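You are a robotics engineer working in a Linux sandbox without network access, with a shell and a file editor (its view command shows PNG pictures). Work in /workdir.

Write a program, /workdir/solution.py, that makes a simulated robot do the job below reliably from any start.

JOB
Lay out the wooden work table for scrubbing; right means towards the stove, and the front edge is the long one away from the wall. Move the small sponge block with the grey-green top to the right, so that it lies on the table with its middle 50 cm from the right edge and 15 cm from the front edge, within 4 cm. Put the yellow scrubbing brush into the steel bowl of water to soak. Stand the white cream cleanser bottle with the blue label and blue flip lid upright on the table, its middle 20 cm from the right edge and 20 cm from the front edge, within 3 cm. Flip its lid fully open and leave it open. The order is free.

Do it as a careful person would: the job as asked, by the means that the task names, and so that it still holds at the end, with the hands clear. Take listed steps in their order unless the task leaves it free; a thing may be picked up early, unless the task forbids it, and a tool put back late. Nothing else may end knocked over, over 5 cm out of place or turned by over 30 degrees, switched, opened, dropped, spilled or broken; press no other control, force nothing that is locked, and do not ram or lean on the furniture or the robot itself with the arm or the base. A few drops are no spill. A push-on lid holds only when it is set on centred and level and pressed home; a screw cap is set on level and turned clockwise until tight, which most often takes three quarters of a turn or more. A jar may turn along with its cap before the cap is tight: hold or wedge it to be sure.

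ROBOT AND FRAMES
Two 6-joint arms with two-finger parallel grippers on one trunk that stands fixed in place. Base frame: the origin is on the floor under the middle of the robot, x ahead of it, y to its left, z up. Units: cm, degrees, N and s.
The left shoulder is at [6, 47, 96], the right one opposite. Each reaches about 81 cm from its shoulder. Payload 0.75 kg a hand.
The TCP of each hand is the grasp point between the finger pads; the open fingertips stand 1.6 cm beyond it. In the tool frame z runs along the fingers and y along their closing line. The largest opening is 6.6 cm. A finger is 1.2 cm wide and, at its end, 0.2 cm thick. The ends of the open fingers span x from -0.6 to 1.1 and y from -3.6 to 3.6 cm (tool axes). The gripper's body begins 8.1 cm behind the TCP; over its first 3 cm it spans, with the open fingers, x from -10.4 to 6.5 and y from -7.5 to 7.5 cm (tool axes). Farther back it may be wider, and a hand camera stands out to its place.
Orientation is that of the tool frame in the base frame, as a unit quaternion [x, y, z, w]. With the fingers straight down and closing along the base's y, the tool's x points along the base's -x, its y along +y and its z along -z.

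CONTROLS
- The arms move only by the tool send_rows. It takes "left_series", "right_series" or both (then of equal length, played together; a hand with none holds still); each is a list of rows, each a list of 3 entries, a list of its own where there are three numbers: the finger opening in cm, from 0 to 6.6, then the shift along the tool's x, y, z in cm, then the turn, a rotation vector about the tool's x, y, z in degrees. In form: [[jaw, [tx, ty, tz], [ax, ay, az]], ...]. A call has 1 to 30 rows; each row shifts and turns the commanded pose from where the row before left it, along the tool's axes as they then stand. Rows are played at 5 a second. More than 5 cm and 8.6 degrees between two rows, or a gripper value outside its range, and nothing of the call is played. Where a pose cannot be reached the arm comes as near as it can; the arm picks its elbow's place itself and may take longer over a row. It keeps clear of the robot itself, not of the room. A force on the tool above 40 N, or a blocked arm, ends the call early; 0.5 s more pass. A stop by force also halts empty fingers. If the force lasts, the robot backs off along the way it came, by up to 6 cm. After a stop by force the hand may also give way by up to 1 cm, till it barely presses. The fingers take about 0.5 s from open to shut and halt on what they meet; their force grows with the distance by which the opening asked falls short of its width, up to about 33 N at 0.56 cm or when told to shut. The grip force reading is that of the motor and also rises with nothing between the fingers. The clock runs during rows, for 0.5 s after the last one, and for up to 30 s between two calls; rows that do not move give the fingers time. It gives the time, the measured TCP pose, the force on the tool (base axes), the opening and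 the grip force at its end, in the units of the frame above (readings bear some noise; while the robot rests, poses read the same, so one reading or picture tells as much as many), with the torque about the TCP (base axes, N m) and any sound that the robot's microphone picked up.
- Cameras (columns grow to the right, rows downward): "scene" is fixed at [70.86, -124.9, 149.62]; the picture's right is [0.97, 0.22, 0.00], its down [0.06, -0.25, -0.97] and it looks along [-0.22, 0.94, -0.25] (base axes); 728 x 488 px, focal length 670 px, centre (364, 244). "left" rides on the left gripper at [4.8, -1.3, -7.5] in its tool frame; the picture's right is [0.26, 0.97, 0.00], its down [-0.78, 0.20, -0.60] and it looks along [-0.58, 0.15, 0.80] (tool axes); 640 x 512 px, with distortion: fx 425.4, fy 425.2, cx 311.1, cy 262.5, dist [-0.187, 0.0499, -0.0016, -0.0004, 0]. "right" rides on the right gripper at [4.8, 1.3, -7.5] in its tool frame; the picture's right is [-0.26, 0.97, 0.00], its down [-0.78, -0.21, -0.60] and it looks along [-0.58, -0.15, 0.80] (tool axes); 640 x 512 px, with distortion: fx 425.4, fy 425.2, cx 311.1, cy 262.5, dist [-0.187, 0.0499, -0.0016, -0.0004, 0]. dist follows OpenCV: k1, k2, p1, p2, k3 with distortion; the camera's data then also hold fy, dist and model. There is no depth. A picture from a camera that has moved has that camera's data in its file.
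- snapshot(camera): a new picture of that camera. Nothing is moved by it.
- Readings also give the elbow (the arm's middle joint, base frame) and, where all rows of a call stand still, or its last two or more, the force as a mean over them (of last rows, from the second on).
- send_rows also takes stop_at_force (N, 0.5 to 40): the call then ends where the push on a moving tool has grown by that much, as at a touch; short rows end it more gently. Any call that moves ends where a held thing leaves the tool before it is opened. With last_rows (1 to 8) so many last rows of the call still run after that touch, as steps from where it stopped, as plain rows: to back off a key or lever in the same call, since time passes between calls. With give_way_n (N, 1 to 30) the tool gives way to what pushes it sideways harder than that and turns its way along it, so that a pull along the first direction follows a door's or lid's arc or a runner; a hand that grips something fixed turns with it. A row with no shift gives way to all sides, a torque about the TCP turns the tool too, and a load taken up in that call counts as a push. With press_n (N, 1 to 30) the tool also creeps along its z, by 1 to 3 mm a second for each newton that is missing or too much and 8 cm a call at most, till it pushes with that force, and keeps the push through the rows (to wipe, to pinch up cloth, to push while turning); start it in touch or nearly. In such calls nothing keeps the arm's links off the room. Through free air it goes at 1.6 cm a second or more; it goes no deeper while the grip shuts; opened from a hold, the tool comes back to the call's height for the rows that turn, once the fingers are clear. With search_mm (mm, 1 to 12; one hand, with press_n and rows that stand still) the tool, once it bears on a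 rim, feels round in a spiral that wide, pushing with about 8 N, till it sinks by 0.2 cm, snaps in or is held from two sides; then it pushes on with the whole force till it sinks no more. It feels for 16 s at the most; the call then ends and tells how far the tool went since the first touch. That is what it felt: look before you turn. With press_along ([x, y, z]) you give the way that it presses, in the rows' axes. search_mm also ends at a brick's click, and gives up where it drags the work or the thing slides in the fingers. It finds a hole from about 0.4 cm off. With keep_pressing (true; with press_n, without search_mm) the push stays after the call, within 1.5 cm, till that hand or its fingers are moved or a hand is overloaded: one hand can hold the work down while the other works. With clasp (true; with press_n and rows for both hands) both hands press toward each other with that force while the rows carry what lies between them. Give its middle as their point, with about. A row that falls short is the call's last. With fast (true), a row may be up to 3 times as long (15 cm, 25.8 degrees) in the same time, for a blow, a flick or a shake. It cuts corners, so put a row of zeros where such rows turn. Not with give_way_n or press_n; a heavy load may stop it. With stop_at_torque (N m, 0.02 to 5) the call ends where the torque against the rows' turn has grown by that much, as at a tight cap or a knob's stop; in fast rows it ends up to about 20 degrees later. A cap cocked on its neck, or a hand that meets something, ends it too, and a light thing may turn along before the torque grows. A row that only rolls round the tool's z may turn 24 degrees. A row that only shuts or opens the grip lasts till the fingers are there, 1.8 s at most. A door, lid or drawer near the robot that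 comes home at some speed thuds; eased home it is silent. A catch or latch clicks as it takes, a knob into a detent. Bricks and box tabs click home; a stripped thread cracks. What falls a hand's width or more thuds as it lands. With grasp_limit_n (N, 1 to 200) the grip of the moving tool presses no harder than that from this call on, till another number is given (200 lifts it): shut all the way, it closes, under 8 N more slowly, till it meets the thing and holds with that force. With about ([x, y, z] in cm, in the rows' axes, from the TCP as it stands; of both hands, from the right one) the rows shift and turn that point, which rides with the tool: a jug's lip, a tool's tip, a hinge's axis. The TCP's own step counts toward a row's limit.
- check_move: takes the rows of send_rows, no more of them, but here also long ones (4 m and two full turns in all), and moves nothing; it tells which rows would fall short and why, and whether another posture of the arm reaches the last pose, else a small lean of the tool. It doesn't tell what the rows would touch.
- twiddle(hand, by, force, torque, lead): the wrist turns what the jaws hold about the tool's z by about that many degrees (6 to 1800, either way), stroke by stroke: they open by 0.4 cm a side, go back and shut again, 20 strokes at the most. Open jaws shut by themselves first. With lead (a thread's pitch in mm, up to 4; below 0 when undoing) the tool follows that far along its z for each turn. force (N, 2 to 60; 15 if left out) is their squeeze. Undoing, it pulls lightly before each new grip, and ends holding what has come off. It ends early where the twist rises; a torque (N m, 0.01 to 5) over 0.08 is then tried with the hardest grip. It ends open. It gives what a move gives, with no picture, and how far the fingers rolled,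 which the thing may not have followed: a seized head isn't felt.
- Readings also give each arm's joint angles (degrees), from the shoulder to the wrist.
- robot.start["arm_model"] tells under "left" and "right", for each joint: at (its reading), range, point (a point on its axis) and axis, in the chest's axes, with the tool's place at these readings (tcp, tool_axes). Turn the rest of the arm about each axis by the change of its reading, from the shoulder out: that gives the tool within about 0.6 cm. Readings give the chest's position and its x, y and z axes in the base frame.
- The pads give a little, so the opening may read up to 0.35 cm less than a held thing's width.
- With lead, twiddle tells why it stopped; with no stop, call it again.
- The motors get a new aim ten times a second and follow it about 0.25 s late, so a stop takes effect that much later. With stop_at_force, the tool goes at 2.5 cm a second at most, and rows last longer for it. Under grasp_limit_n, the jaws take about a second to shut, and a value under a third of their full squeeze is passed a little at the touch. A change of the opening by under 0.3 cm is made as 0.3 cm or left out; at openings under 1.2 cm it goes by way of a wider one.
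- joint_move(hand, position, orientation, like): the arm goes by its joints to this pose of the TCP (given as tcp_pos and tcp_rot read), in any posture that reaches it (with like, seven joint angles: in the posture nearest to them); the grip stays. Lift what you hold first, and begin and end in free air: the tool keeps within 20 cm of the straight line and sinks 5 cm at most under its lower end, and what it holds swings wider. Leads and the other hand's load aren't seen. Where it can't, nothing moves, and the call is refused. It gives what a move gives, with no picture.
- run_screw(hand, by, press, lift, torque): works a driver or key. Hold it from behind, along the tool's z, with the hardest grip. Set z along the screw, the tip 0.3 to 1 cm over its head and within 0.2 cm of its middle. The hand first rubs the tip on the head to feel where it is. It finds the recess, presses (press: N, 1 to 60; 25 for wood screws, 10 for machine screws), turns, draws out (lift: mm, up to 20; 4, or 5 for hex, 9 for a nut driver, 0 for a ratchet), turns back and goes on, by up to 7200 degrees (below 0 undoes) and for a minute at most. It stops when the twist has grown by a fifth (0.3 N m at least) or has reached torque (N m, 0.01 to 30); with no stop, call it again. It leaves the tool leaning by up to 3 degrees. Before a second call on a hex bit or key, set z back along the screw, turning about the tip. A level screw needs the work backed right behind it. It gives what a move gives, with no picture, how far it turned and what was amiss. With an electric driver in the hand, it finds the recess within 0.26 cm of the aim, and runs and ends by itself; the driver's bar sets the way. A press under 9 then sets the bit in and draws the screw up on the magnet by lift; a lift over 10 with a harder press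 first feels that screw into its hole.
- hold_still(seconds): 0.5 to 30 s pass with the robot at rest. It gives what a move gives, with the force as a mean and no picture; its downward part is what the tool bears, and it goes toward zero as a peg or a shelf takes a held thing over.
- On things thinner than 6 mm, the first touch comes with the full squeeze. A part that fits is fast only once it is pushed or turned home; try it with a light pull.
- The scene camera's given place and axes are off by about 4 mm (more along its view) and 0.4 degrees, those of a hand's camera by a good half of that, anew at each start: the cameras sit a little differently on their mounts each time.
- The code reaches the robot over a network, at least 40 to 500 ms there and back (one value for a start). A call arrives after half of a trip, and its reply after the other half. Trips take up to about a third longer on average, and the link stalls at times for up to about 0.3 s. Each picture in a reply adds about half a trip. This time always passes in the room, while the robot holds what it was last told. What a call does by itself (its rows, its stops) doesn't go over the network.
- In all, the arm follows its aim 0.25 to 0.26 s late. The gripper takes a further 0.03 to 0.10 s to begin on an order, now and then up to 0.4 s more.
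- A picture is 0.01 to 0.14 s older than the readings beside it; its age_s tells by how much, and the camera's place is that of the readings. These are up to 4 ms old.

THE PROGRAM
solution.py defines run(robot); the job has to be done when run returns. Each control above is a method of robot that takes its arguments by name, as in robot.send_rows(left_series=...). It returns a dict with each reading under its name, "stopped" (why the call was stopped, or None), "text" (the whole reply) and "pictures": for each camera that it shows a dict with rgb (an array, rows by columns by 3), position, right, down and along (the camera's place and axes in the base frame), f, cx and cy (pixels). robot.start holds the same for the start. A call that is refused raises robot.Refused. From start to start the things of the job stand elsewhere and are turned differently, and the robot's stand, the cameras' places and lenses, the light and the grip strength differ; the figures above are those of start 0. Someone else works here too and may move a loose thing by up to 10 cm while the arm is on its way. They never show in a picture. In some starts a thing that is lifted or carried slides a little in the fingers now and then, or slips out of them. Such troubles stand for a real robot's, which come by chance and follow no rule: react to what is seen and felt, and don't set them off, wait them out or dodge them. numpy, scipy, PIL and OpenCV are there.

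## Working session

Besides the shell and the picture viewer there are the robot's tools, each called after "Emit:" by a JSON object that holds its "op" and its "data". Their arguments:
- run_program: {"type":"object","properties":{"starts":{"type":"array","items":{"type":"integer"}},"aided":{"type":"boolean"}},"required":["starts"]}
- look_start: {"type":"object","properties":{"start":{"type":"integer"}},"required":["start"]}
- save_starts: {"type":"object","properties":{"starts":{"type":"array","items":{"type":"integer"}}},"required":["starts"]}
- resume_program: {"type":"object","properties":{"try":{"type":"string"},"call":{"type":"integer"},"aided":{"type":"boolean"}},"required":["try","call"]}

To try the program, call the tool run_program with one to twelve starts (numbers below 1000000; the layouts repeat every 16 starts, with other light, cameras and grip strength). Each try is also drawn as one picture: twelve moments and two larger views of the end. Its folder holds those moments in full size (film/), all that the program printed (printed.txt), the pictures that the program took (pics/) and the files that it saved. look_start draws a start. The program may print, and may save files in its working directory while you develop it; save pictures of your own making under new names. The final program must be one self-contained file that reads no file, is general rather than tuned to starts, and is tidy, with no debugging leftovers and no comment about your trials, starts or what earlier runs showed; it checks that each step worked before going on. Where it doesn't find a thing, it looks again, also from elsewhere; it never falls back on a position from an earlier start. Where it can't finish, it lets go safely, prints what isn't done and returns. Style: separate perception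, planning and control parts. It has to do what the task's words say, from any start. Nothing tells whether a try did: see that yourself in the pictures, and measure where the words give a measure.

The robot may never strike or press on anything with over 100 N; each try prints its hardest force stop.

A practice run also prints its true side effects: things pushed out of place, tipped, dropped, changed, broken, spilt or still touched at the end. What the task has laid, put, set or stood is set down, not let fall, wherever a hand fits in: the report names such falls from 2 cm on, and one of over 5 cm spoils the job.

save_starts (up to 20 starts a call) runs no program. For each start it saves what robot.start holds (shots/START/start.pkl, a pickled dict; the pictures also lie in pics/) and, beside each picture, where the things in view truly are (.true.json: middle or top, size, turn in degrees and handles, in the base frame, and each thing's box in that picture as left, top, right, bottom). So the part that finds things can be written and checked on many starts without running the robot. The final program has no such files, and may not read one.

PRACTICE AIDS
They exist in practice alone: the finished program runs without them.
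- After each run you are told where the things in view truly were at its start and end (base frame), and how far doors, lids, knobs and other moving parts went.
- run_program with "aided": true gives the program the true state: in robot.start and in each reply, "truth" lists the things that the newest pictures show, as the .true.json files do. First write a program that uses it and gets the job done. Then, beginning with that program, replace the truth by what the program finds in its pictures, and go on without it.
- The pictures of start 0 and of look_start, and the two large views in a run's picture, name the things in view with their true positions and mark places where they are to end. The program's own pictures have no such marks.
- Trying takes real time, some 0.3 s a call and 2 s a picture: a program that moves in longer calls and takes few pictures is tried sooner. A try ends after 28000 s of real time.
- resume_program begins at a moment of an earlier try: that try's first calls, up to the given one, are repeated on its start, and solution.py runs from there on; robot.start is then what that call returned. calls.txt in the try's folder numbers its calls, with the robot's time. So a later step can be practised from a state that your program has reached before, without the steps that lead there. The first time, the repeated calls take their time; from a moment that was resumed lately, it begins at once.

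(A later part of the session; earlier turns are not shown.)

Emit:
{"op": "run_program", "data": {"starts": [54,55,57,70,74,59], "aided": true}}

```text
start 54: the program ran to its end; ended at 270 s after 140 calls; force stops 0; side effects: none; picture: runs/047_start54/film.png
truly, at the start (base frame, cm): white scrub sponge middle [46.0, 48.5, 91.4]; scrubbing brush middle [33.4, -10.9, 94.2], turned -79.0 degrees; steel mixing bowl middle [70.0, 20.9, 95.0], turned -65.0 degrees; cream cleanser middle [51.8, 2.0, 100.3], turned -90.0 degrees; cream cleanser flip lid middle [51.8, 2.0, 111.0], turned to -0.0 degrees (shut 0.0, open 150.0)
truly, at the end (base frame, cm): white scrub sponge middle [46.0, 48.5, 91.4]; scrubbing brush middle [69.8, 20.9, 97.6], turned -20.0 degrees; steel mixing bowl middle [70.0, 20.9, 95.0], turned -65.0 degrees; cream cleanser middle [50.0, -18.1, 100.3], turned -64.0 degrees; cream cleanser flip lid middle [53.5, -16.4, 111.4], turned to 150.0 degrees (shut 0.0, open 150.0)
truly, parts that move: cream cleanser flip lid turns from 0 (shut) to 150 (open) degrees: -0 at the start, -0 to 150 on the way, 150 at the end; right table drawer slides from 0 (shut) to 360 (open) mm: 0 at the start, 0 to 0 on the way, 0 at the end; kitchen cleaner spray bottle trigger turns from 0 (shut) to 20 (open) degrees: -0 at the start, -0 to -0 on the way, -0 at the end; cooktop spray trigger turns from 0 (shut) to 24 (open) degrees: -0 at the start, -0 to -0 on the way, -0 at the end
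forced error [ 3.3 -0.2  0. ]
lift-first clearance 4.5
lift-first clearance 4.5
The table is laid out.

start 55: the program ran to its end; ended at 473 s after 177 calls; force stops 0; side effects: none; picture: runs/047_start55/film.png
truly, at the start (base frame, cm): white scrub sponge middle [41.0, 48.5, 91.4]; scrubbing brush middle [38.7, -21.9, 94.2], turned -155.0 degrees; steel mixing bowl middle [57.4, 30.5, 95.0], turned -78.0 degrees; cream cleanser middle [51.5, -0.9, 100.3], turned -90.0 degrees; cream cleanser flip lid middle [51.5, -0.9, 111.0], turned to -0.0 degrees (shut 0.0, open 150.0)
truly, at the end (base frame, cm): white scrub sponge middle [41.0, 48.5, 91.4]; work table top [61.0, 23.5, 90.0], turned -90.0 degrees; scrubbing brush middle [57.7, 30.6, 97.5], turned 1.0 degrees; steel mixing bowl middle [57.4, 30.5, 95.0], turned -78.0 degrees; cream cleanser middle [47.4, -23.1, 100.3], turned -64.0 degrees; cream cleanser flip lid middle [50.9, -21.4, 111.4], turned to 150.0 degrees (shut 0.0, open 150.0)
truly, parts that move: cream cleanser flip lid turns from 0 (shut) to 150 (open) degrees: -0 at the start, -0 to 150 on the way, 150 at the end; cooktop spray trigger turns from 0 (shut) to 24 (open) degrees: -0 at the start, -0 to -0 on the way, -0 at the end; right table drawer slides from 0 (shut) to 360 (open) mm: 0 at the start, 0 to 0 on the way, 0 at the end; kitchen cleaner spray bottle trigger turns from 0 (shut) to 20 (open) degrees: -0 at the start, -0 to -0 on the way, -0 at the end
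forced error [ 1.7 -2.9  0. ]
lift-first clearance 4.2
bottle: the bottle is not where it was
bottle: the bottle is not where it was
bottle: the bottle is not where it was
bottle: the bottle is not where it was
bottle: the bottle is not where it was
CUT OFF at call 177

start 57: the program ran to its end; ended at 848 s after 421 calls; force stops 0; side effects: cream is still touched; picture: runs/047_start57/film.png
truly, at the start (base frame, cm): white scrub sponge middle [41.0, 48.5, 91.4]; scrubbing brush middle [31.1, -24.3, 94.2], turned 5.0 degrees; steel mixing bowl middle [62.2, 27.7, 95.0], turned 3.0 degrees; cream cleanser middle [46.8, -1.4, 100.3], turned -90.0 degrees; cream cleanser flip lid middle [46.8, -1.4, 111.0], turned to -0.0 degrees (shut 0.0, open 150.0)
truly, at the end (base frame, cm): white scrub sponge middle [41.0, 48.5, 91.4]; work table top [61.0, 23.5, 90.0], turned -90.0 degrees; scrubbing brush middle [62.1, 27.8, 97.6], turned -23.0 degrees; steel mixing bowl middle [62.2, 27.7, 95.0], turned 3.0 degrees; cream cleanser middle [46.4, -3.7, 100.3], turned -84.0 degrees; cream cleanser flip lid middle [46.4, -3.7, 111.0], turned to -0.0 degrees (shut 0.0, open 150.0); blue microfiber cloth middle [67.7, -15.9, 90.6], its own corners [[61.2, -33.3, 90.3], [62.5, -33.2, 91.0], [58.1, -1.3, 90.9], [57.9, -1.2, 90.3]], 52% lying open; cooktop spray trigger middle [81.9, -26.2, 111.1], turned to -0.0 degrees (shut 0.0, open 24.0)
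truly, parts that move: cream cleanser flip lid turns from 0 (shut) to 150 (open) degrees: -0 at the start, -0 to 0.3 on the way, -0 at the end; cooktop spray trigger turns from 0 (shut) to 24 (open) degrees: -0 at the start, -0 to -0 on the way, -0 at the end; right table drawer slides from 0 (shut) to 360 (open) mm: 0 at the start, 0 to 0 on the way, 0 at the end; kitchen cleaner spray bottle trigger turns from 0 (shut) to 20 (open) degrees: -0 at the start, -0 to -0 on the way, -0 at the end
bottle: the lid doesn't come open
bottle: the lid doesn't come open
bottle: the lid doesn't come open
bottle: the lid doesn't come open
CUT OFF at call 421

start 70: the program ran to its end; ended at 278 s after 130 calls; force stops 0; side effects: none; picture: runs/047_start70/film.png
truly, at the start (base frame, cm): white scrub sponge middle [46.0, 48.5, 91.4]; work table top [66.0, 23.5, 90.0], turned -90.0 degrees; scrubbing brush middle [33.4, -10.9, 94.2], turned -79.0 degrees; steel mixing bowl middle [70.0, 20.9, 95.0], turned -65.0 degrees; cream cleanser middle [51.8, 2.0, 100.3], turned -90.0 degrees; cream cleanser flip lid middle [51.8, 2.0, 111.0], turned to -0.0 degrees (shut 0.0, open 150.0)
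truly, at the end (base frame, cm): white scrub sponge middle [46.0, 48.5, 91.4]; work table top [66.0, 23.5, 90.0], turned -90.0 degrees; scrubbing brush middle [69.9, 20.8, 97.6], turned -20.0 degrees; steel mixing bowl middle [70.1, 20.8, 95.0], turned -65.0 degrees; cream cleanser middle [50.0, -18.8, 100.3], turned -61.0 degrees; cream cleanser flip lid middle [53.5, -16.9, 111.4], turned to 150.0 degrees (shut 0.0, open 150.0)
truly, parts that move: cream cleanser flip lid turns from 0 (shut) to 150 (open) degrees: -0 at the start, -0 to 150 on the way, 150 at the end; right table drawer slides from 0 (shut) to 360 (open) mm: 0 at the start, 0 to 0 on the way, 0 at the end; kitchen cleaner spray bottle trigger turns from 0 (shut) to 20 (open) degrees: -0 at the start, -0 to -0 on the way, -0 at the end; cooktop spray trigger turns from 0 (shut) to 24 (open) degrees: -0 at the start, -0 to -0 on the way, -0 at the end
forced error [2.2 2.4 0. ]
lift-first clearance 4.5
lift-first clearance 4.5
The table is laid out.

start 74: the program ran to its end; ended at 488 s after 187 calls; force stops 0; side effects: none; picture: runs/047_start74/film.png
truly, at the start (base frame, cm): white scrub sponge middle [46.0, 43.5, 91.4]; scrubbing brush middle [34.6, -14.1, 94.2], turned -120.0 degrees; steel mixing bowl middle [68.4, 19.0, 95.0], turned -111.0 degrees; cream cleanser middle [56.0, -3.9, 100.3], turned -90.0 degrees; cream cleanser flip lid middle [56.0, -3.9, 111.0], turned to -0.0 degrees (shut 0.0, open 150.0)
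truly, at the end (base frame, cm): white scrub sponge middle [46.0, 43.5, 91.4]; scrubbing brush middle [68.2, 18.9, 97.6], turned -10.0 degrees; steel mixing bowl middle [68.4, 19.0, 95.0], turned -111.0 degrees; cream cleanser middle [48.8, -21.1, 100.3], turned -62.0 degrees; cream cleanser flip lid middle [52.3, -19.3, 111.4], turned to 150.0 degrees (shut 0.0, open 150.0)
truly, parts that move: cream cleanser flip lid turns from 0 (shut) to 150 (open) degrees: -0 at the start, -0 to 150 on the way, 150 at the end; right table drawer slides from 0 (shut) to 360 (open) mm: 0 at the start, 0 to 0 on the way, 0 at the end; cooktop spray trigger turns from 0 (shut) to 24 (open) degrees: -0 at the start, -0 to -0 on the way, -0 at the end
forced error [ 2.8 -1.8  0. ]
lift-first clearance 4.4
bottle: the bottle is not where it was
bottle: the bottle is not where it was
lift-first clearance 4.5
The table is laid out.

start 59: the program ran to its end; ended at 295 s after 140 calls; force stops 0; side effects: none; picture: runs/047_start59/film.png
truly, at the start (base frame, cm): white scrub sponge middle [41.0, 48.5, 91.4]; work table top [61.0, 23.5, 90.0], turned -90.0 degrees; scrubbing brush middle [33.6, -3.6, 94.2], turned -169.0 degrees; steel mixing bowl middle [52.0, 19.4, 95.0], turned -69.0 degrees; cream cleanser middle [49.1, -0.2, 100.3], turned -90.0 degrees; cream cleanser flip lid middle [49.1, -0.2, 111.0], turned to -0.0 degrees (shut 0.0, open 150.0)
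truly, at the end (base frame, cm): white scrub sponge middle [41.0, 48.5, 91.4]; work table top [61.0, 23.5, 90.0], turned -90.0 degrees; scrubbing brush middle [51.1, 20.0, 97.8], turned 122.0 degrees; steel mixing bowl middle [51.7, 19.9, 95.0], turned -69.0 degrees; cream cleanser middle [45.1, -18.0, 100.3], turned -60.0 degrees; cream cleanser flip lid middle [48.5, -16.0, 111.4], turned to 150.0 degrees (shut 0.0, open 150.0)
truly, parts that move: cream cleanser flip lid turns from 0 (shut) to 150 (open) degrees: -0 at the start, -0 to 150 on the way, 150 at the end; cooktop spray trigger turns from 0 (shut) to 24 (open) degrees: -0 at the start, -0 to -0 on the way, -0 at the end; right table drawer slides from 0 (shut) to 360 (open) mm: 0 at the start, 0 to 0 on the way, 0 at the end
forced error [3.3 0.3 0. ]
lift-first clearance 4.5
lift-first clearance 4.5
The table is laid out.
```

```bash
cd /workdir; ls; ls dev; wc -l dev/src/*; ls runs | tail -8
```

```text
dev
pics
runs
shots
solution.py
start0
__pycache__
an1.py
an2.py
build.sh
e1.py
e2.py
e3.py
e4.py
e5.py
e6.py
e7.py
e8.py
ed.py
exp_base.py
hack_bottle.py
hack_bottle2.py
hack_side.py
hack_slip.py
hooks.py
mk.sh
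mont.py
o0.txt
o1.txt
old
p0.py
rl.py
sol.py
src
summ.sh
t1.py
t10.py
t11.py
t12.py
t13.py
t14.py
t15.py
t16.py
t17.py
t18.py
t30.py
t31.py
t32.py
t33.py
t9.py
tb.py
tbg.py
tpeek.py
tplan.py
util.py
xb.py
  203 dev/src/a_geometry.py
  358 dev/src/b_perception.py
  264 dev/src/c_planning.py
  155 dev/src/d_control.py
  445 dev/src/e_job.py
 1425 total
046_start71
046_start73
047_start54
047_start55
047_start57
047_start59
047_start70
047_start74
```

```bash
cd /workdir/dev; cat src/a_geometry.py src/b_*.py
```

```text
"""Lay out the work table for scrubbing: brush into the bowl, cleanser stood open, sponge moved.

The parts, in order: geometry and shapes, perception, planning, control, and the job itself.
Lengths are in cm and angles in degrees; a pose is a 4 x 4 matrix in the robot's base frame.
"""
import itertools
from contextlib import suppress
from dataclasses import dataclass
from functools import partial

import cv2
import numpy as np
from scipy.optimize import least_squares
from scipy.spatial import ConvexHull, cKDTree
from scipy.spatial.transform import Rotation

# ======================================================================================
# Geometry and shapes
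# ======================================================================================

TABLE_HEIGHT = 90.0
FULL_OPENING = 6.6
UP = np.array([0.0, 0.0, 1.0])


def turn(x=0.0, y=0.0, z=0.0):
    """The rotation matrix of a rotation vector."""
    return cv2.Rodrigues(np.radians([x, y, z]))[0]


def rotation_vector(rotation):
    return Rotation.from_matrix(rotation).as_rotvec(degrees=True)


def frame(position=(0, 0, 0), rotation=np.eye(3)):
    pose = np.eye(4)
    pose[:3, :3], pose[:3, 3] = rotation, position
    return pose


def apply(pose, points):
    return np.asarray(points, float) @ pose[:3, :3].T + pose[:3, 3]


def shifted(pose, shift):
    return frame(pose[:3, 3] + shift, pose[:3, :3])


def swivel(centre, angle):
    """A turn about the upright through a point."""
    return frame(centre, turn(z=angle)) @ frame(-np.asarray(centre))


def facing(heading, pitch, roll=0.0):
    """Tool axes for fingers that point along a heading, pitched down from level and rolled."""
    return turn(z=heading) @ turn(y=90 + pitch) @ turn(z=roll)


def heading_of(vector):
    return np.degrees(np.arctan2(vector[1], vector[0]))


def wrapped(angles):
    return (angles + 180) % 360 - 180


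def tilt_of(pose):
    return np.degrees(np.arccos(np.clip(pose[2, 2], -1, 1)))


def apart(pose, other):
    """The level distance between two poses."""
    return np.linalg.norm((pose - other)[:2, 3])


def on_table(x, y, heading=0.0):
    return frame([x, y, TABLE_HEIGHT], turn(z=heading))


def between(start, end, share):
    twist = rotation_vector(end[:3, :3] @ start[:3, :3].T)
    return frame(start[:3, 3] + share * (end - start)[:3, 3], turn(*(share * twist)) @ start[:3, :3])


def separation(start, end):
    """The distance and the angle between two poses."""
    return np.linalg.norm((end - start)[:3, 3]), np.linalg.norm(rotation_vector(end[:3, :3] @ start[:3, :3].T))


def line(start, end):
    """Poses along a straight line, about 1 cm apart, both ends included."""
    distance, angle = separation(start, end)
    return [between(start, end, share) for share in np.linspace(0, 1, int(max(distance, angle / 3)) + 2)]


def box(xs, ys, zs):
    return np.array(list(itertools.product(xs, ys, zs)), float)


def oval(z, rx, ry, power=2.0, count=32):
    """Points round a level superellipse."""
    angles = np.arange(count) * 2 * np.pi / count
    unit = np.c_[np.cos(angles), np.sin(angles)]
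    return np.c_[np.sign(unit) * np.abs(unit) ** (2 / power) * [rx, ry], np.full(count, z)]


def loft(sections):
    """The convex parts between neighbouring cross-sections."""
    return [np.r_[a, b] for a, b in zip(sections, sections[1:])]


def skin(parts, spacing=1.0):
    """Points spread over the surfaces of convex parts."""
    points = []
    for part in parts:
        for corners in part[ConvexHull(part).simplices]:
            count = int(np.ptp(corners, axis=0).max() / spacing * 1.5) + 1
            weights = [(i, j, count - i - j) for i in range(count + 1) for j in range(count + 1 - i)]
            points.append(np.array(weights) @ corners / count)
    points = np.concatenate(points)
    return points[np.unique(np.round(points / spacing), axis=0, return_index=True)[1]]


def finger_parts(opening):
    finger = np.r_[box((-0.5, 0.9), (0, 0.25), [1.6]), box((-0.9, 2.2), (0, 3.8), [-4.0, -6.5])]
    return [(finger + [0, opening / 2, 0]) * [1, sign, 1] for sign in (1, -1)]


GRIPPER_PARTS = [box((-3, 3.5), (-7.5, 7.5), (-11.1, -7.5)),  # the rail of the fingers
                 box((3, 6.5), (-3, 3), (-11, -7)),  # the hand camera
                 box((-12, -3), (-2.8, 2.8), (-15, -9)),  # the bracket opposite
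                 box((-3, 3), (-3, 3), (-22, -11))]  # the wrist


@dataclass(eq=False)
class Kind:
    """A thing as it lies on the table, in a frame of its own that sits under its middle."""
    name: str
    layers: dict  # colour -> the convex parts that show it; the first colour is searched for
    covers: tuple = ()  # parts of other colours that may stand in front of those
    spot: tuple = ()  # height and radius of the patch of that first colour
    headings: range = range(1)  # headings to begin a fit from
    solid: np.ndarray = None  # surface points, to keep clear of
    holds: tuple = ()  # frames in which fingers from above can close along y, the best first


def brush_kind(roll):
    """The brush on its bristles, to be taken by the handle; or rolled onto a side, to be taken by the block."""
    outline = [(-8.15, 1.5), (-7.4, 2.3), (3.5, 3.15), (5.0, 2.9), (7.7, 0.9), (8.15, 0.2)]
    arch = [(-6.4, 3.6, -90, 0.9, 1.2), (-6.2, 6.2, -70, 0.95, 1.3), (-4.6, 7.3, -10, 1.05, 1.4),
            (2.6, 7.3, 10, 1.05, 1.4), (4.3, 6.2, 60, 0.95, 1.3), (5.3, 3.6, 90, 0.9, 1.2)]
    back = np.concatenate([box([x], (-y, y), (2.4, 3.6)) for x, y in outline])
    bristles = np.concatenate([box([0.95 * x], (-0.9 * y, 0.9 * y), (0, 2.4)) for x, y in outline])
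    handle = loft([apply(frame([x, 0, z], turn(y=lean + 90)), oval(0, thick, wide, count=12))
                   for x, z, lean, thick, wide in arch])
    solid = skin([np.r_[back, back * [1, 1, 0]]] + handle)
    if not roll:
        return Kind("brush", {"yellow": [back] + handle}, spot=(4.5, 4.5), headings=range(0, 360, 20), solid=solid,
                    holds=tuple(frame([x, 0, 7]) for x in (-1, -3.6, 1.6)))
    side, rest = np.sign(roll), frame([0, 0, 2.6], turn(x=roll)) @ frame([0, 0, -4.2])
    return Kind("brush", {"yellow": [apply(rest, part) for part in [back] + handle]}, covers=(apply(rest, bristles),),
                spot=(2.5, 4.0), headings=range(0, 360, 20), solid=apply(rest, solid),
                holds=tuple(rest @ frame([x, 1.3 * side, 1.5], turn(x=-90 * side)) for x in (0, -2.5, 2.5)))


def sponge_kind():
    top, whole = (box((-4.55, 4.55), (-2.9, 2.9), (bottom, 2.7)) for bottom in (2.25, 0))
    return Kind("sponge", {"green": [top]}, spot=(2.6, 3.2), headings=range(0, 180, 15), solid=skin([whole]),
                holds=(frame([0, 0, 2.2]),))


RIM = oval(10, 10.9, 10.9, count=48)


def bowl_kind():
    heights = np.linspace(0, 10, 14)
    radii = np.interp(heights, [0, 1.5, 4, 8, 9.6, 10], [4.7, 6.5, 8.4, 10, 10.3, 11])
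    shell = np.concatenate([oval(z, r, r, count=64) for z, r in zip(heights, radii)])
    return Kind("bowl", {"grey or yellow": [RIM]}, spot=(10, 10), solid=shell)


# The bottle's x runs from the lid's thumb tab to its hinge.
HINGE = np.array([2.0, 0.0, 20.7])
COLLAR = np.r_[oval(19.1, 1.9, 1.9), oval(20.5, 1.9, 1.9)]
NECK = np.r_[oval(17.0, 2.2, 3.0), oval(19.2, 2.1, 2.1)]  # a little oversize
LID = [np.r_[oval(20.5, 1.9, 1.9), oval(21.4, 1.9, 1.9)], box((-2.35, -1.5), (-0.6, 0.6), (20.6, 20.9))]


def lid_parts(angle):
    return [(part - HINGE) @ turn(y=angle).T + HINGE for part in LID]


def bottle_kind(lid_angle):
    body = [np.r_[oval(0.1, 2.0, 3.7, 2.5), oval(0.7, 2.3, 4.0, 2.5), oval(14.8, 2.3, 4.0, 2.5),
                  oval(16.0, 2.15, 3.6, 2.4), oval(19.0, 1.7, 1.7)]]
    cap = [COLLAR] + lid_parts(lid_angle)
    return Kind("bottle", {"blue": cap, "not wood": body + cap}, spot=(20.5, 2.2), headings=range(0, 360, 30),
                solid=skin(body + cap))


SPONGE, BOWL = sponge_kind(), bowl_kind()


# ======================================================================================
# Perception
# ======================================================================================

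SEARCH_AREA = ((15.0, 90.0), (-55.0, 75.0))  # the x and y that the hands can work in
MAP_STEP = 0.4


def grown(mask, pixels):
    return cv2.dilate(mask.astype(np.uint8), np.ones((2 * pixels + 1,) * 2, np.uint8)) > 0


def shrunk(mask, pixels):
    return ~grown(~mask, pixels)


def border(mask):
    """The columns and rows of a mask's rim."""
    inner = cv2.erode(mask.astype(np.uint8), cv2.getStructuringElement(cv2.MORPH_CROSS, (3, 3))) > 0
    return np.argwhere(mask & ~inner)[:, ::-1]


class View:
    """One picture, straightened to a pinhole camera and sorted into colours.

    A hand's camera is turned by some degrees from where it is read, about the TCP. `skew` holds
    the part of that turn that has been measured, and `doubt` the size of what is left of it.
    """

    def __init__(self, picture, tint=None, tool=None, opening=FULL_OPENING):
        self.read_origin = np.array(picture["position"], float)
        self.read_axes = np.array([picture["right"], picture["down"], picture["along"]], float)
        self.pivot = self.read_origin if tool is None else tool[:3, 3]
        self.doubt = 0.4 if tool is None else 3.5
        self.set_skew(np.eye(3))
        self._straighten(picture)
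        self.masks = {}
        if tool is not None:
            self.hide([apply(tool, part) for part in finger_parts(opening)])
        self._sort_colours(tint)

    def _straighten(self, picture):
        rgb = np.asarray(picture["rgb"])
        height, width = rgb.shape[:2]
        pad = 50 if "dist" in picture else 0
        self.focal, self.centre = picture["f"], np.array([picture["cx"], picture["cy"]]) + pad
        lens = np.array([[self.focal, 0, picture["cx"]], [0, picture.get("fy", self.focal), picture["cy"]], [0, 0, 1]])
        pinhole = np.array([[self.focal, 0, self.centre[0]], [0, self.focal, self.centre[1]], [0, 0, 1]])
        cols, rows = cv2.initUndistortRectifyMap(lens, np.array(picture.get("dist", np.zeros(5)), float), None,
                                                 pinhole, (width + 2 * pad, height + 2 * pad), cv2.CV_32FC1)
        self.rgb = cv2.remap(rgb, cols, rows, cv2.INTER_LINEAR, borderMode=cv2.BORDER_REPLICATE)
        self.hidden = (cols < 1) | (rows < 1) | (cols > width - 2) | (rows > height - 2)

    def _sort_colours(self, tint):
        """Colours are judged against the table's own tint, which takes out the cast of light and camera."""
        logs = np.log(cv2.GaussianBlur(self.rgb.astype(np.float32), (0, 0), 0.9) + 3)
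        red, blue, light = logs[..., 0] - logs[..., 1], logs[..., 2] - logs[..., 1], logs[..., 1]
        self.levels = self.on_level(np.dstack(np.meshgrid(*map(np.arange, red.shape[::-1]))), TABLE_HEIGHT)
        woody = (self.rgb.max(2) > 80) & (np.abs(red - 0.27) < 0.19) & (np.abs(blue + 0.45) < 0.2)
        woody &= in_search_area(self.levels) & ~self.hidden
        self.tint = np.array([0.26, -0.42, 4.85]) if tint is None else tint
        if woody.sum() > 20000:
            self.tint = np.median(np.c_[red[woody], blue[woody], light[woody]], axis=0)
        red, cool, light = red - self.tint[0], blue - self.tint[1], light - self.tint[2]
        green, lit = -(red + 0.72 * cool), logs.max(2) > np.log(45)
        warmth = np.exp(red + light) - 0.5 * np.exp(cool + light)  # the floor is wood too, but duller
        table = warmth > 0.76 * (np.percentile(warmth[woody], 80) if woody.any() else 0.5)
        yellow = (green > 0.17) & (cool < -0.08) & lit
        colours = {"yellow": yellow,
                   "green": (green > 0.05) & (cool > 0.15) & (cool < 0.45) & lit,
                   "blue": (cool > np.where(lit, 0.62, 0.78)) & (logs.max(2) > np.log(30)),
                   "grey or yellow": (cool > 0.17) & (cool < 0.55) | (green > 0.17),
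                   "not wood": (cool > 0.18) | (green > 0.17),
                   "table": table & (np.abs(cool) < 0.2) & (np.abs(green) < 0.12)}
        self.masks = {name: grown(shrunk(grown(mask, 1), 2), 1) & ~self.hidden for name, mask in colours.items()}

    def hide(self, parts, colour=None):
        """Leave out what lies behind these parts, or behind anything of a colour."""
        self.hidden = self.hidden | grown(self.draw(parts) | self.masks.get(colour, False), 11)
        self.masks = {name: mask & ~self.hidden for name, mask in self.masks.items()}

    def set_skew(self, skew):
        self.skew = skew
        self.axes = self.read_axes @ skew.T
        self.origin = self.pivot + skew @ (self.read_origin - self.pivot)

    def project(self, points):
        local = (points - self.origin) @ self.axes.T
        return self.centre + self.focal * local[..., :2] / np.maximum(local[..., 2:], 0.5)

    def rays(self, pixels):
        slopes = (np.asarray(pixels, float) - self.centre) / self.focal
        return np.concatenate([slopes, np.ones_like(slopes[..., :1])], axis=-1) @ self.axes

    def on_level(self, pixels, height):
        rays = self.rays(pixels)
        return self.origin + rays * ((height - self.origin[2]) / np.minimum(rays[..., 2:], -1e-3))

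    def pixels_per_cm(self, point):
        return self.focal / max((point - self.origin) @ self.axes[2], 4.0)

    def draw(self, parts):
        canvas = np.zeros(self.hidden.shape, np.uint8)
        for part in parts:
            corners = (8 * self.project(part)).clip(-4e4, 4e4).astype(np.int32)
            cv2.fillConvexPoly(canvas, cv2.convexHull(corners), 1, shift=3)
        return canvas > 0

    def edges(self, colour):
        """The rim of a colour, but for where it only runs into something that hides it."""
        points = border(self.masks[colour])
        return points[~grown(self.hidden, 2)[points[:, 1], points[:, 0]]].astype(float)

    def sample(self, colour, points):
        """At each point in space: 1 where the colour shows, 0 where it doesn't, and whether it is in sight."""
        cols, rows = np.moveaxis(self.project(points).astype(np.float32), -1, 0)
        shows, sight = (cv2.remap(mask.astype(np.float32), cols, rows, cv2.INTER_LINEAR)
                        for mask in (self.masks[colour], ~self.hidden))
        ahead = (points - self.origin) @ self.axes[2] > 1
        return shows * ahead, sight * ahead

    def _streaks(self):
        """For each streak of the table's grain, the normal of the plane through it and the camera."""
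        wood = shrunk(self.masks["table"], 7) & in_search_area(self.levels)
        shade = cv2.GaussianBlur(self.rgb[..., 1].astype(np.float32), (0, 0), 1.2)
        across, down = cv2.Sobel(shade, -1, 1, 0), cv2.Sobel(shade, -1, 0, 1)
        rows, cols = 6 * np.argwhere(wood[::6, ::6]).T
        a, b, c = (cv2.GaussianBlur(product * wood, (0, 0), 5)[rows, cols]
                   for product in (across * across, across * down, down * down))
        clear = np.hypot(2 * b, a - c) > 0.8 * (a + c) + 1e-6
        pixels, angles = np.c_[cols, rows][clear], 0.5 * np.arctan2(2 * b, a - c)[clear]
        normals = np.cross(self.rays(pixels), self.rays(pixels + np.c_[-np.sin(angles), np.cos(angles)]))
        return normals / np.linalg.norm(normals, axis=1, keepdims=True)

    def grain(self):
        """The level direction that the table's grain runs in."""
        normals = self._streaks()
        directions = np.array([turn(z=heading)[:, 0] for heading in np.arange(45, 135, 0.1)])
        return directions[(softened(np.degrees(normals @ directions.T) / 1.5) ** 2).sum(0).argmin()]

    def align_with_grain(self, grain, stiff_axis):
        """Measure the skew from the table's grain, whose true direction is known.

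        The grain says nothing of turns about itself; there it helps that the arm errs little about
        the axis of its shoulder and elbow.
        """
        normals = self._streaks()
        if len(normals) < 500:
            return

        def misfit(skew):
            slant = np.degrees(normals @ turn(*skew).T @ grain)
            return np.r_[softened(slant / 1.5) * np.sqrt(60 / len(slant)), skew / 3.5, skew @ stiff_axis / 0.8]

        self.set_skew(turn(*least_squares(misfit, np.zeros(3)).x))
        self.doubt = 1.2


def in_search_area(points):
    (x0, x1), (y0, y1) = SEARCH_AREA
    return (points[..., 0] > x0) & (points[..., 0] < x1) & (points[..., 1] > y0) & (points[..., 1] < y1)


def softened(errors):
    """Residuals whose squares sum to a Cauchy loss, so that outliers count for little."""
    return np.sign(errors) * np.sqrt(np.log1p(errors ** 2))


def beyond_outline(view, parts, pixels):
    """How far each pixel lies outside the outline that convex parts have together (inside: below 0)."""
    distances = []
    for part in parts:
        corners = view.project(part)
        corners = corners[cv2.convexHull(corners.astype(np.float32), returnPoints=False)[:, 0]]
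        sides = np.roll(corners, -1, axis=0) - corners
        normals = sides[:, ::-1] * [1, -1] / (np.linalg.norm(sides, axis=1, keepdims=True) + 1e-9)
        distances.append((pixels @ normals.T - (corners * normals).sum(1)).max(1))
    return np.min(distances, axis=0) + 0.5


@dataclass
class Sighting:
    pose: np.ndarray
    score: float  # 0 to 1: how well the shape, at this pose, explains the picture
    skew: np.ndarray  # the view's skew, as refined by the fit


RESTING = (8.0, 8.0, 0.5, 0.3, 0.3, 60.0)  # how far a thing may be from a guess: x, y, z, and turns about them
NEAR = (1.5, 1.5, 0.5, 0.3, 0.3, 4.0)
CLOSE = (0.7, 0.7, 0.3, 0.3, 0.3, 2.0)


def match(view, kind, pose):
    """How well a thing's coloured parts at a pose fill their colours and meet those colours' rims."""
    scores = []
    hidden = view.hidden | view.draw([apply(pose, part) for part in kind.covers])
    for colour, parts in kind.layers.items():
        parts = [apply(pose, part) for part in parts]
        whole = view.draw(parts)
        visible, rim, edges = whole & ~hidden, border(whole), view.edges(colour)
        rim = rim[~grown(hidden, 2)[rim[:, 1], rim[:, 0]]]
        if len(rim) < 25 or len(edges) == 0:
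            continue
        scale = view.pixels_per_cm(parts[0].mean(0))
        met = cKDTree(edges).query(rim)[0] < 1.5 + 0.2 * scale
        in_sight = min(1.0, 3 * len(rim) / cv2.arcLength(cv2.convexHull(
            view.project(np.concatenate(parts)).astype(np.float32)), True))
        scores.append(view.masks[colour][visible].mean() * met.mean() * in_sight)
    return float(np.mean(scores)) if scores else 0.0


def fit(view, kind, guess, freedom=RESTING, reach=3.0):
    """Shift and turn a thing, and within its doubt the view, till its outline lies on the colours' rims."""
    skew, layers, covers = view.skew, kind.layers, kind.covers
    middle = np.concatenate([part for parts in layers.values() for part in parts]).mean(0)
    anchor = apply(guess, middle)
    scale = view.pixels_per_cm(anchor)
    spreads = np.r_[freedom, [view.doubt] * 3]
    edges = {colour: view.edges(colour) for colour in layers}

    def pose_at(state):
        view.set_skew(turn(*state[6:]) @ skew)
        return frame(anchor + state[:3], turn(*state[3:6]) @ guess[:3, :3]) @ frame(-middle)

    def distances(state, parts, pixels):
        pose = pose_at(state)
        return beyond_outline(view, [apply(pose, part) for part in parts], pixels)

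    state = np.zeros(9)
    for gate in (reach, reach / 2, 0.8, 0.45):
        near = {colour: pixels[np.abs(distances(state, layers[colour], pixels)) < gate * scale + 2]
                for colour, pixels in edges.items() if len(pixels)}
        if covers:
            near = {colour: pixels[distances(state, covers, pixels) > 0] for colour, pixels in near.items()}
        near = {colour: pixels[::len(pixels) // 150 + 1] for colour, pixels in near.items() if len(pixels) > 15}
        if not near:
            break

        def misfit(state):
            spread = gate * scale / 5 + 0.5
            errors = [distances(state, layers[colour], pixels) / spread for colour, pixels in near.items()]
            return np.concatenate([softened(error) * np.sqrt(60 / len(error)) for error in errors] + [state / spreads])

        state = least_squares(misfit, state, x_scale=np.minimum(spreads, [1] * 3 + [5] * 6), max_nfev=15).x
    pose = pose_at(state)
    sighting = Sighting(pose, match(view, kind, pose), view.skew)
    view.set_skew(skew)
    return sighting


def map_grid(xs, ys, height):
    return np.dstack(np.meshgrid(np.arange(*xs, MAP_STEP), np.arange(*ys, MAP_STEP), height, indexing="ij"))


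def patches(view, colour, height, radius, count=4):
    """The places, at a height over the table, where a round patch of a colour stands out most."""
    grid = map_grid(*SEARCH_AREA, TABLE_HEIGHT + height)
    shows, sight = view.sample(colour, grid)

    def share(size):
        disc = cv2.getStructuringElement(cv2.MORPH_ELLIPSE, (2 * int(size / MAP_STEP) + 1,) * 2).astype(np.float32)
        return cv2.filter2D(shows, -1, disc) / np.maximum(cv2.filter2D(sight, -1, disc), 0.5 * disc.sum())

    strength = cv2.GaussianBlur(share(radius) - 0.8 * share(1.6 * radius), (0, 0), 2)
    found = []
    while len(found) < count and strength.max() > 0.08:
        found.append(grid[np.unravel_index(strength.argmax(), strength.shape)])
        strength[np.linalg.norm(grid - found[-1], axis=2) < 1.5 * radius + 2] = 0
    return found


def detect(view, kind):
    """The best sighting of a thing anywhere on the table; its score is 0 if there is no sign of it."""
    def best_of_fits(guesses):
        sightings = [fit(view, kind, guess) for guess in guesses]
        return max((sighting for sighting in sightings if in_search_area(sighting.pose[:3, 3])),
                   key=lambda sighting: sighting.score, default=Sighting(np.eye(4), 0.0, view.skew))

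    colour, parts = next(iter(kind.layers.items()))
    guesses = []
    for spot in patches(view, colour, *kind.spot):
        poses = [on_table(*spot[:2], heading) for heading in kind.headings]
        filled = [view.masks[colour][view.draw([apply(pose, part) for part in parts])].sum() for pose in poses]
        guesses += [poses[i] for i in np.argsort(filled)[::-1][:2]]
    best = best_of_fits(guesses)
    if best.score > 0 and len(kind.headings) > 1:
        turned = best_of_fits(best.pose @ frame(rotation=turn(z=angle)) for angle in (60, 120, 180))
        best = max(best, turned, key=lambda sighting: sighting.score)
    return best


def find_near(view, kind, pose):
    """The best sighting of a thing at about the place where it is thought to be."""
    shifts = [np.zeros(3), *oval(0, 3, 3, count=6) @ turn(z=heading_of(view.axes[0])).T]
    return max((fit(view, kind, shifted(pose, shift), NEAR) for shift in shifts),
               key=lambda sighting: sighting.score - apart(sighting.pose, pose) / 40)


def find_corner(view, heading):
    """The table's front right corner, with x towards the wall and y along the front edge; or None."""
    level = on_table(0, 0, heading)
    grid = apply(level, map_grid((5, 60), (-75, 0), 0.0))
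    shows, sight = view.sample("table", grid)
    lengths = []
    for axis in (0, 1):
        inside, outside = ([np.roll(layer, steps, axis) for layer in (shows, sight)] for steps in (-2, 2))
        step = (inside[0] - outside[0]) * (inside[1] * outside[1] > 0.99)
        step = cv2.GaussianBlur(step, (0, 0), 1.2)
        lengths.append(MAP_STEP * np.flip(np.cumsum(np.flip(step, 1 - axis), 1 - axis), 1 - axis))
    best = np.unravel_index((lengths[0] + lengths[1]).argmax(), shows.shape)
    return on_table(*grid[best][:2], heading) if min(lengths[0][best], lengths[1][best]) > 3 else None


def brush_in(view, bowl):
    """Whether the brush shows inside the bowl's rim, and nowhere just outside of it."""
    inside, around = (view.draw([apply(bowl, oval(10, radius, radius))]) for radius in (11.5, 16))
    within, beyond = ((view.masks["yellow"] & area).sum() / inside.sum() for area in (inside, around & ~inside))
    return within > 0.05 and beyond < 0.3 * within


def read_cap(view, guess):
    """From a close side view: the bottle's sighting, with the hinge on its true side, and the lid's angle."""
    def drawn(pose, angle):
        """The cap, and the area round it in which it could show."""
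        cap, neck, around = (view.draw([apply(pose, part) for part in parts]) for parts in
                             ([COLLAR] + lid_parts(angle), [NECK], [box((-7, 7), (-2, 2), (19, 26))]))
        return cap, around & ~neck & ~view.hidden

    def centred(pose, angle):
        cap = drawn(pose, angle)[0] & ~view.hidden
        blue = view.masks["blue"] & view.draw([apply(pose, box((-7, 7), (-2, 2), (16, 27)))])
        if not (cap.any() and blue.any()):
            return pose
        offset = (np.argwhere(blue).mean(0) - np.argwhere(cap).mean(0))[::-1]
        return shifted(pose, offset @ view.axes[:2] / view.pixels_per_cm(apply(pose, HINGE)))

    def overlap(sighting, angle):
        view.set_skew(sighting.skew)
        (cap, counted), blue = drawn(sighting.pose, angle), view.masks["blue"]
        view.set_skew(skew)
        unproven = 0.4 * (cap & view.hidden).sum()
        return (cap & blue & counted).sum() / max(((cap | blue) & counted).sum() + unproven, 1)

    def fitted(pose, angle, reach):
        cap = Kind("cap", {"blue": [COLLAR] + lid_parts(angle)}, covers=(NECK,))
        sighting = fit(view, cap, pose, (2, 2, 1, 1.5, 1.5, 0.5), reach)
        sighting.score = overlap(sighting, angle)
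        return sighting, angle

    def refined(sighting, _):
        return fitted(sighting.pose, max(range(0, 151, 5), key=lambda angle: overlap(sighting, angle)), 1.0)

    skew = view.skew
    tries = sorted((fitted(centred(guess @ frame(rotation=turn(z=half)), angle), angle, 2.0) for half in (0, 180)
                    for angle in (0, 18, 40, 70, 110, 150)), key=lambda result: -result[0].score)
    return max((refined(*refined(*result)) for result in tries[:3]), key=lambda result: result[0].score)
```

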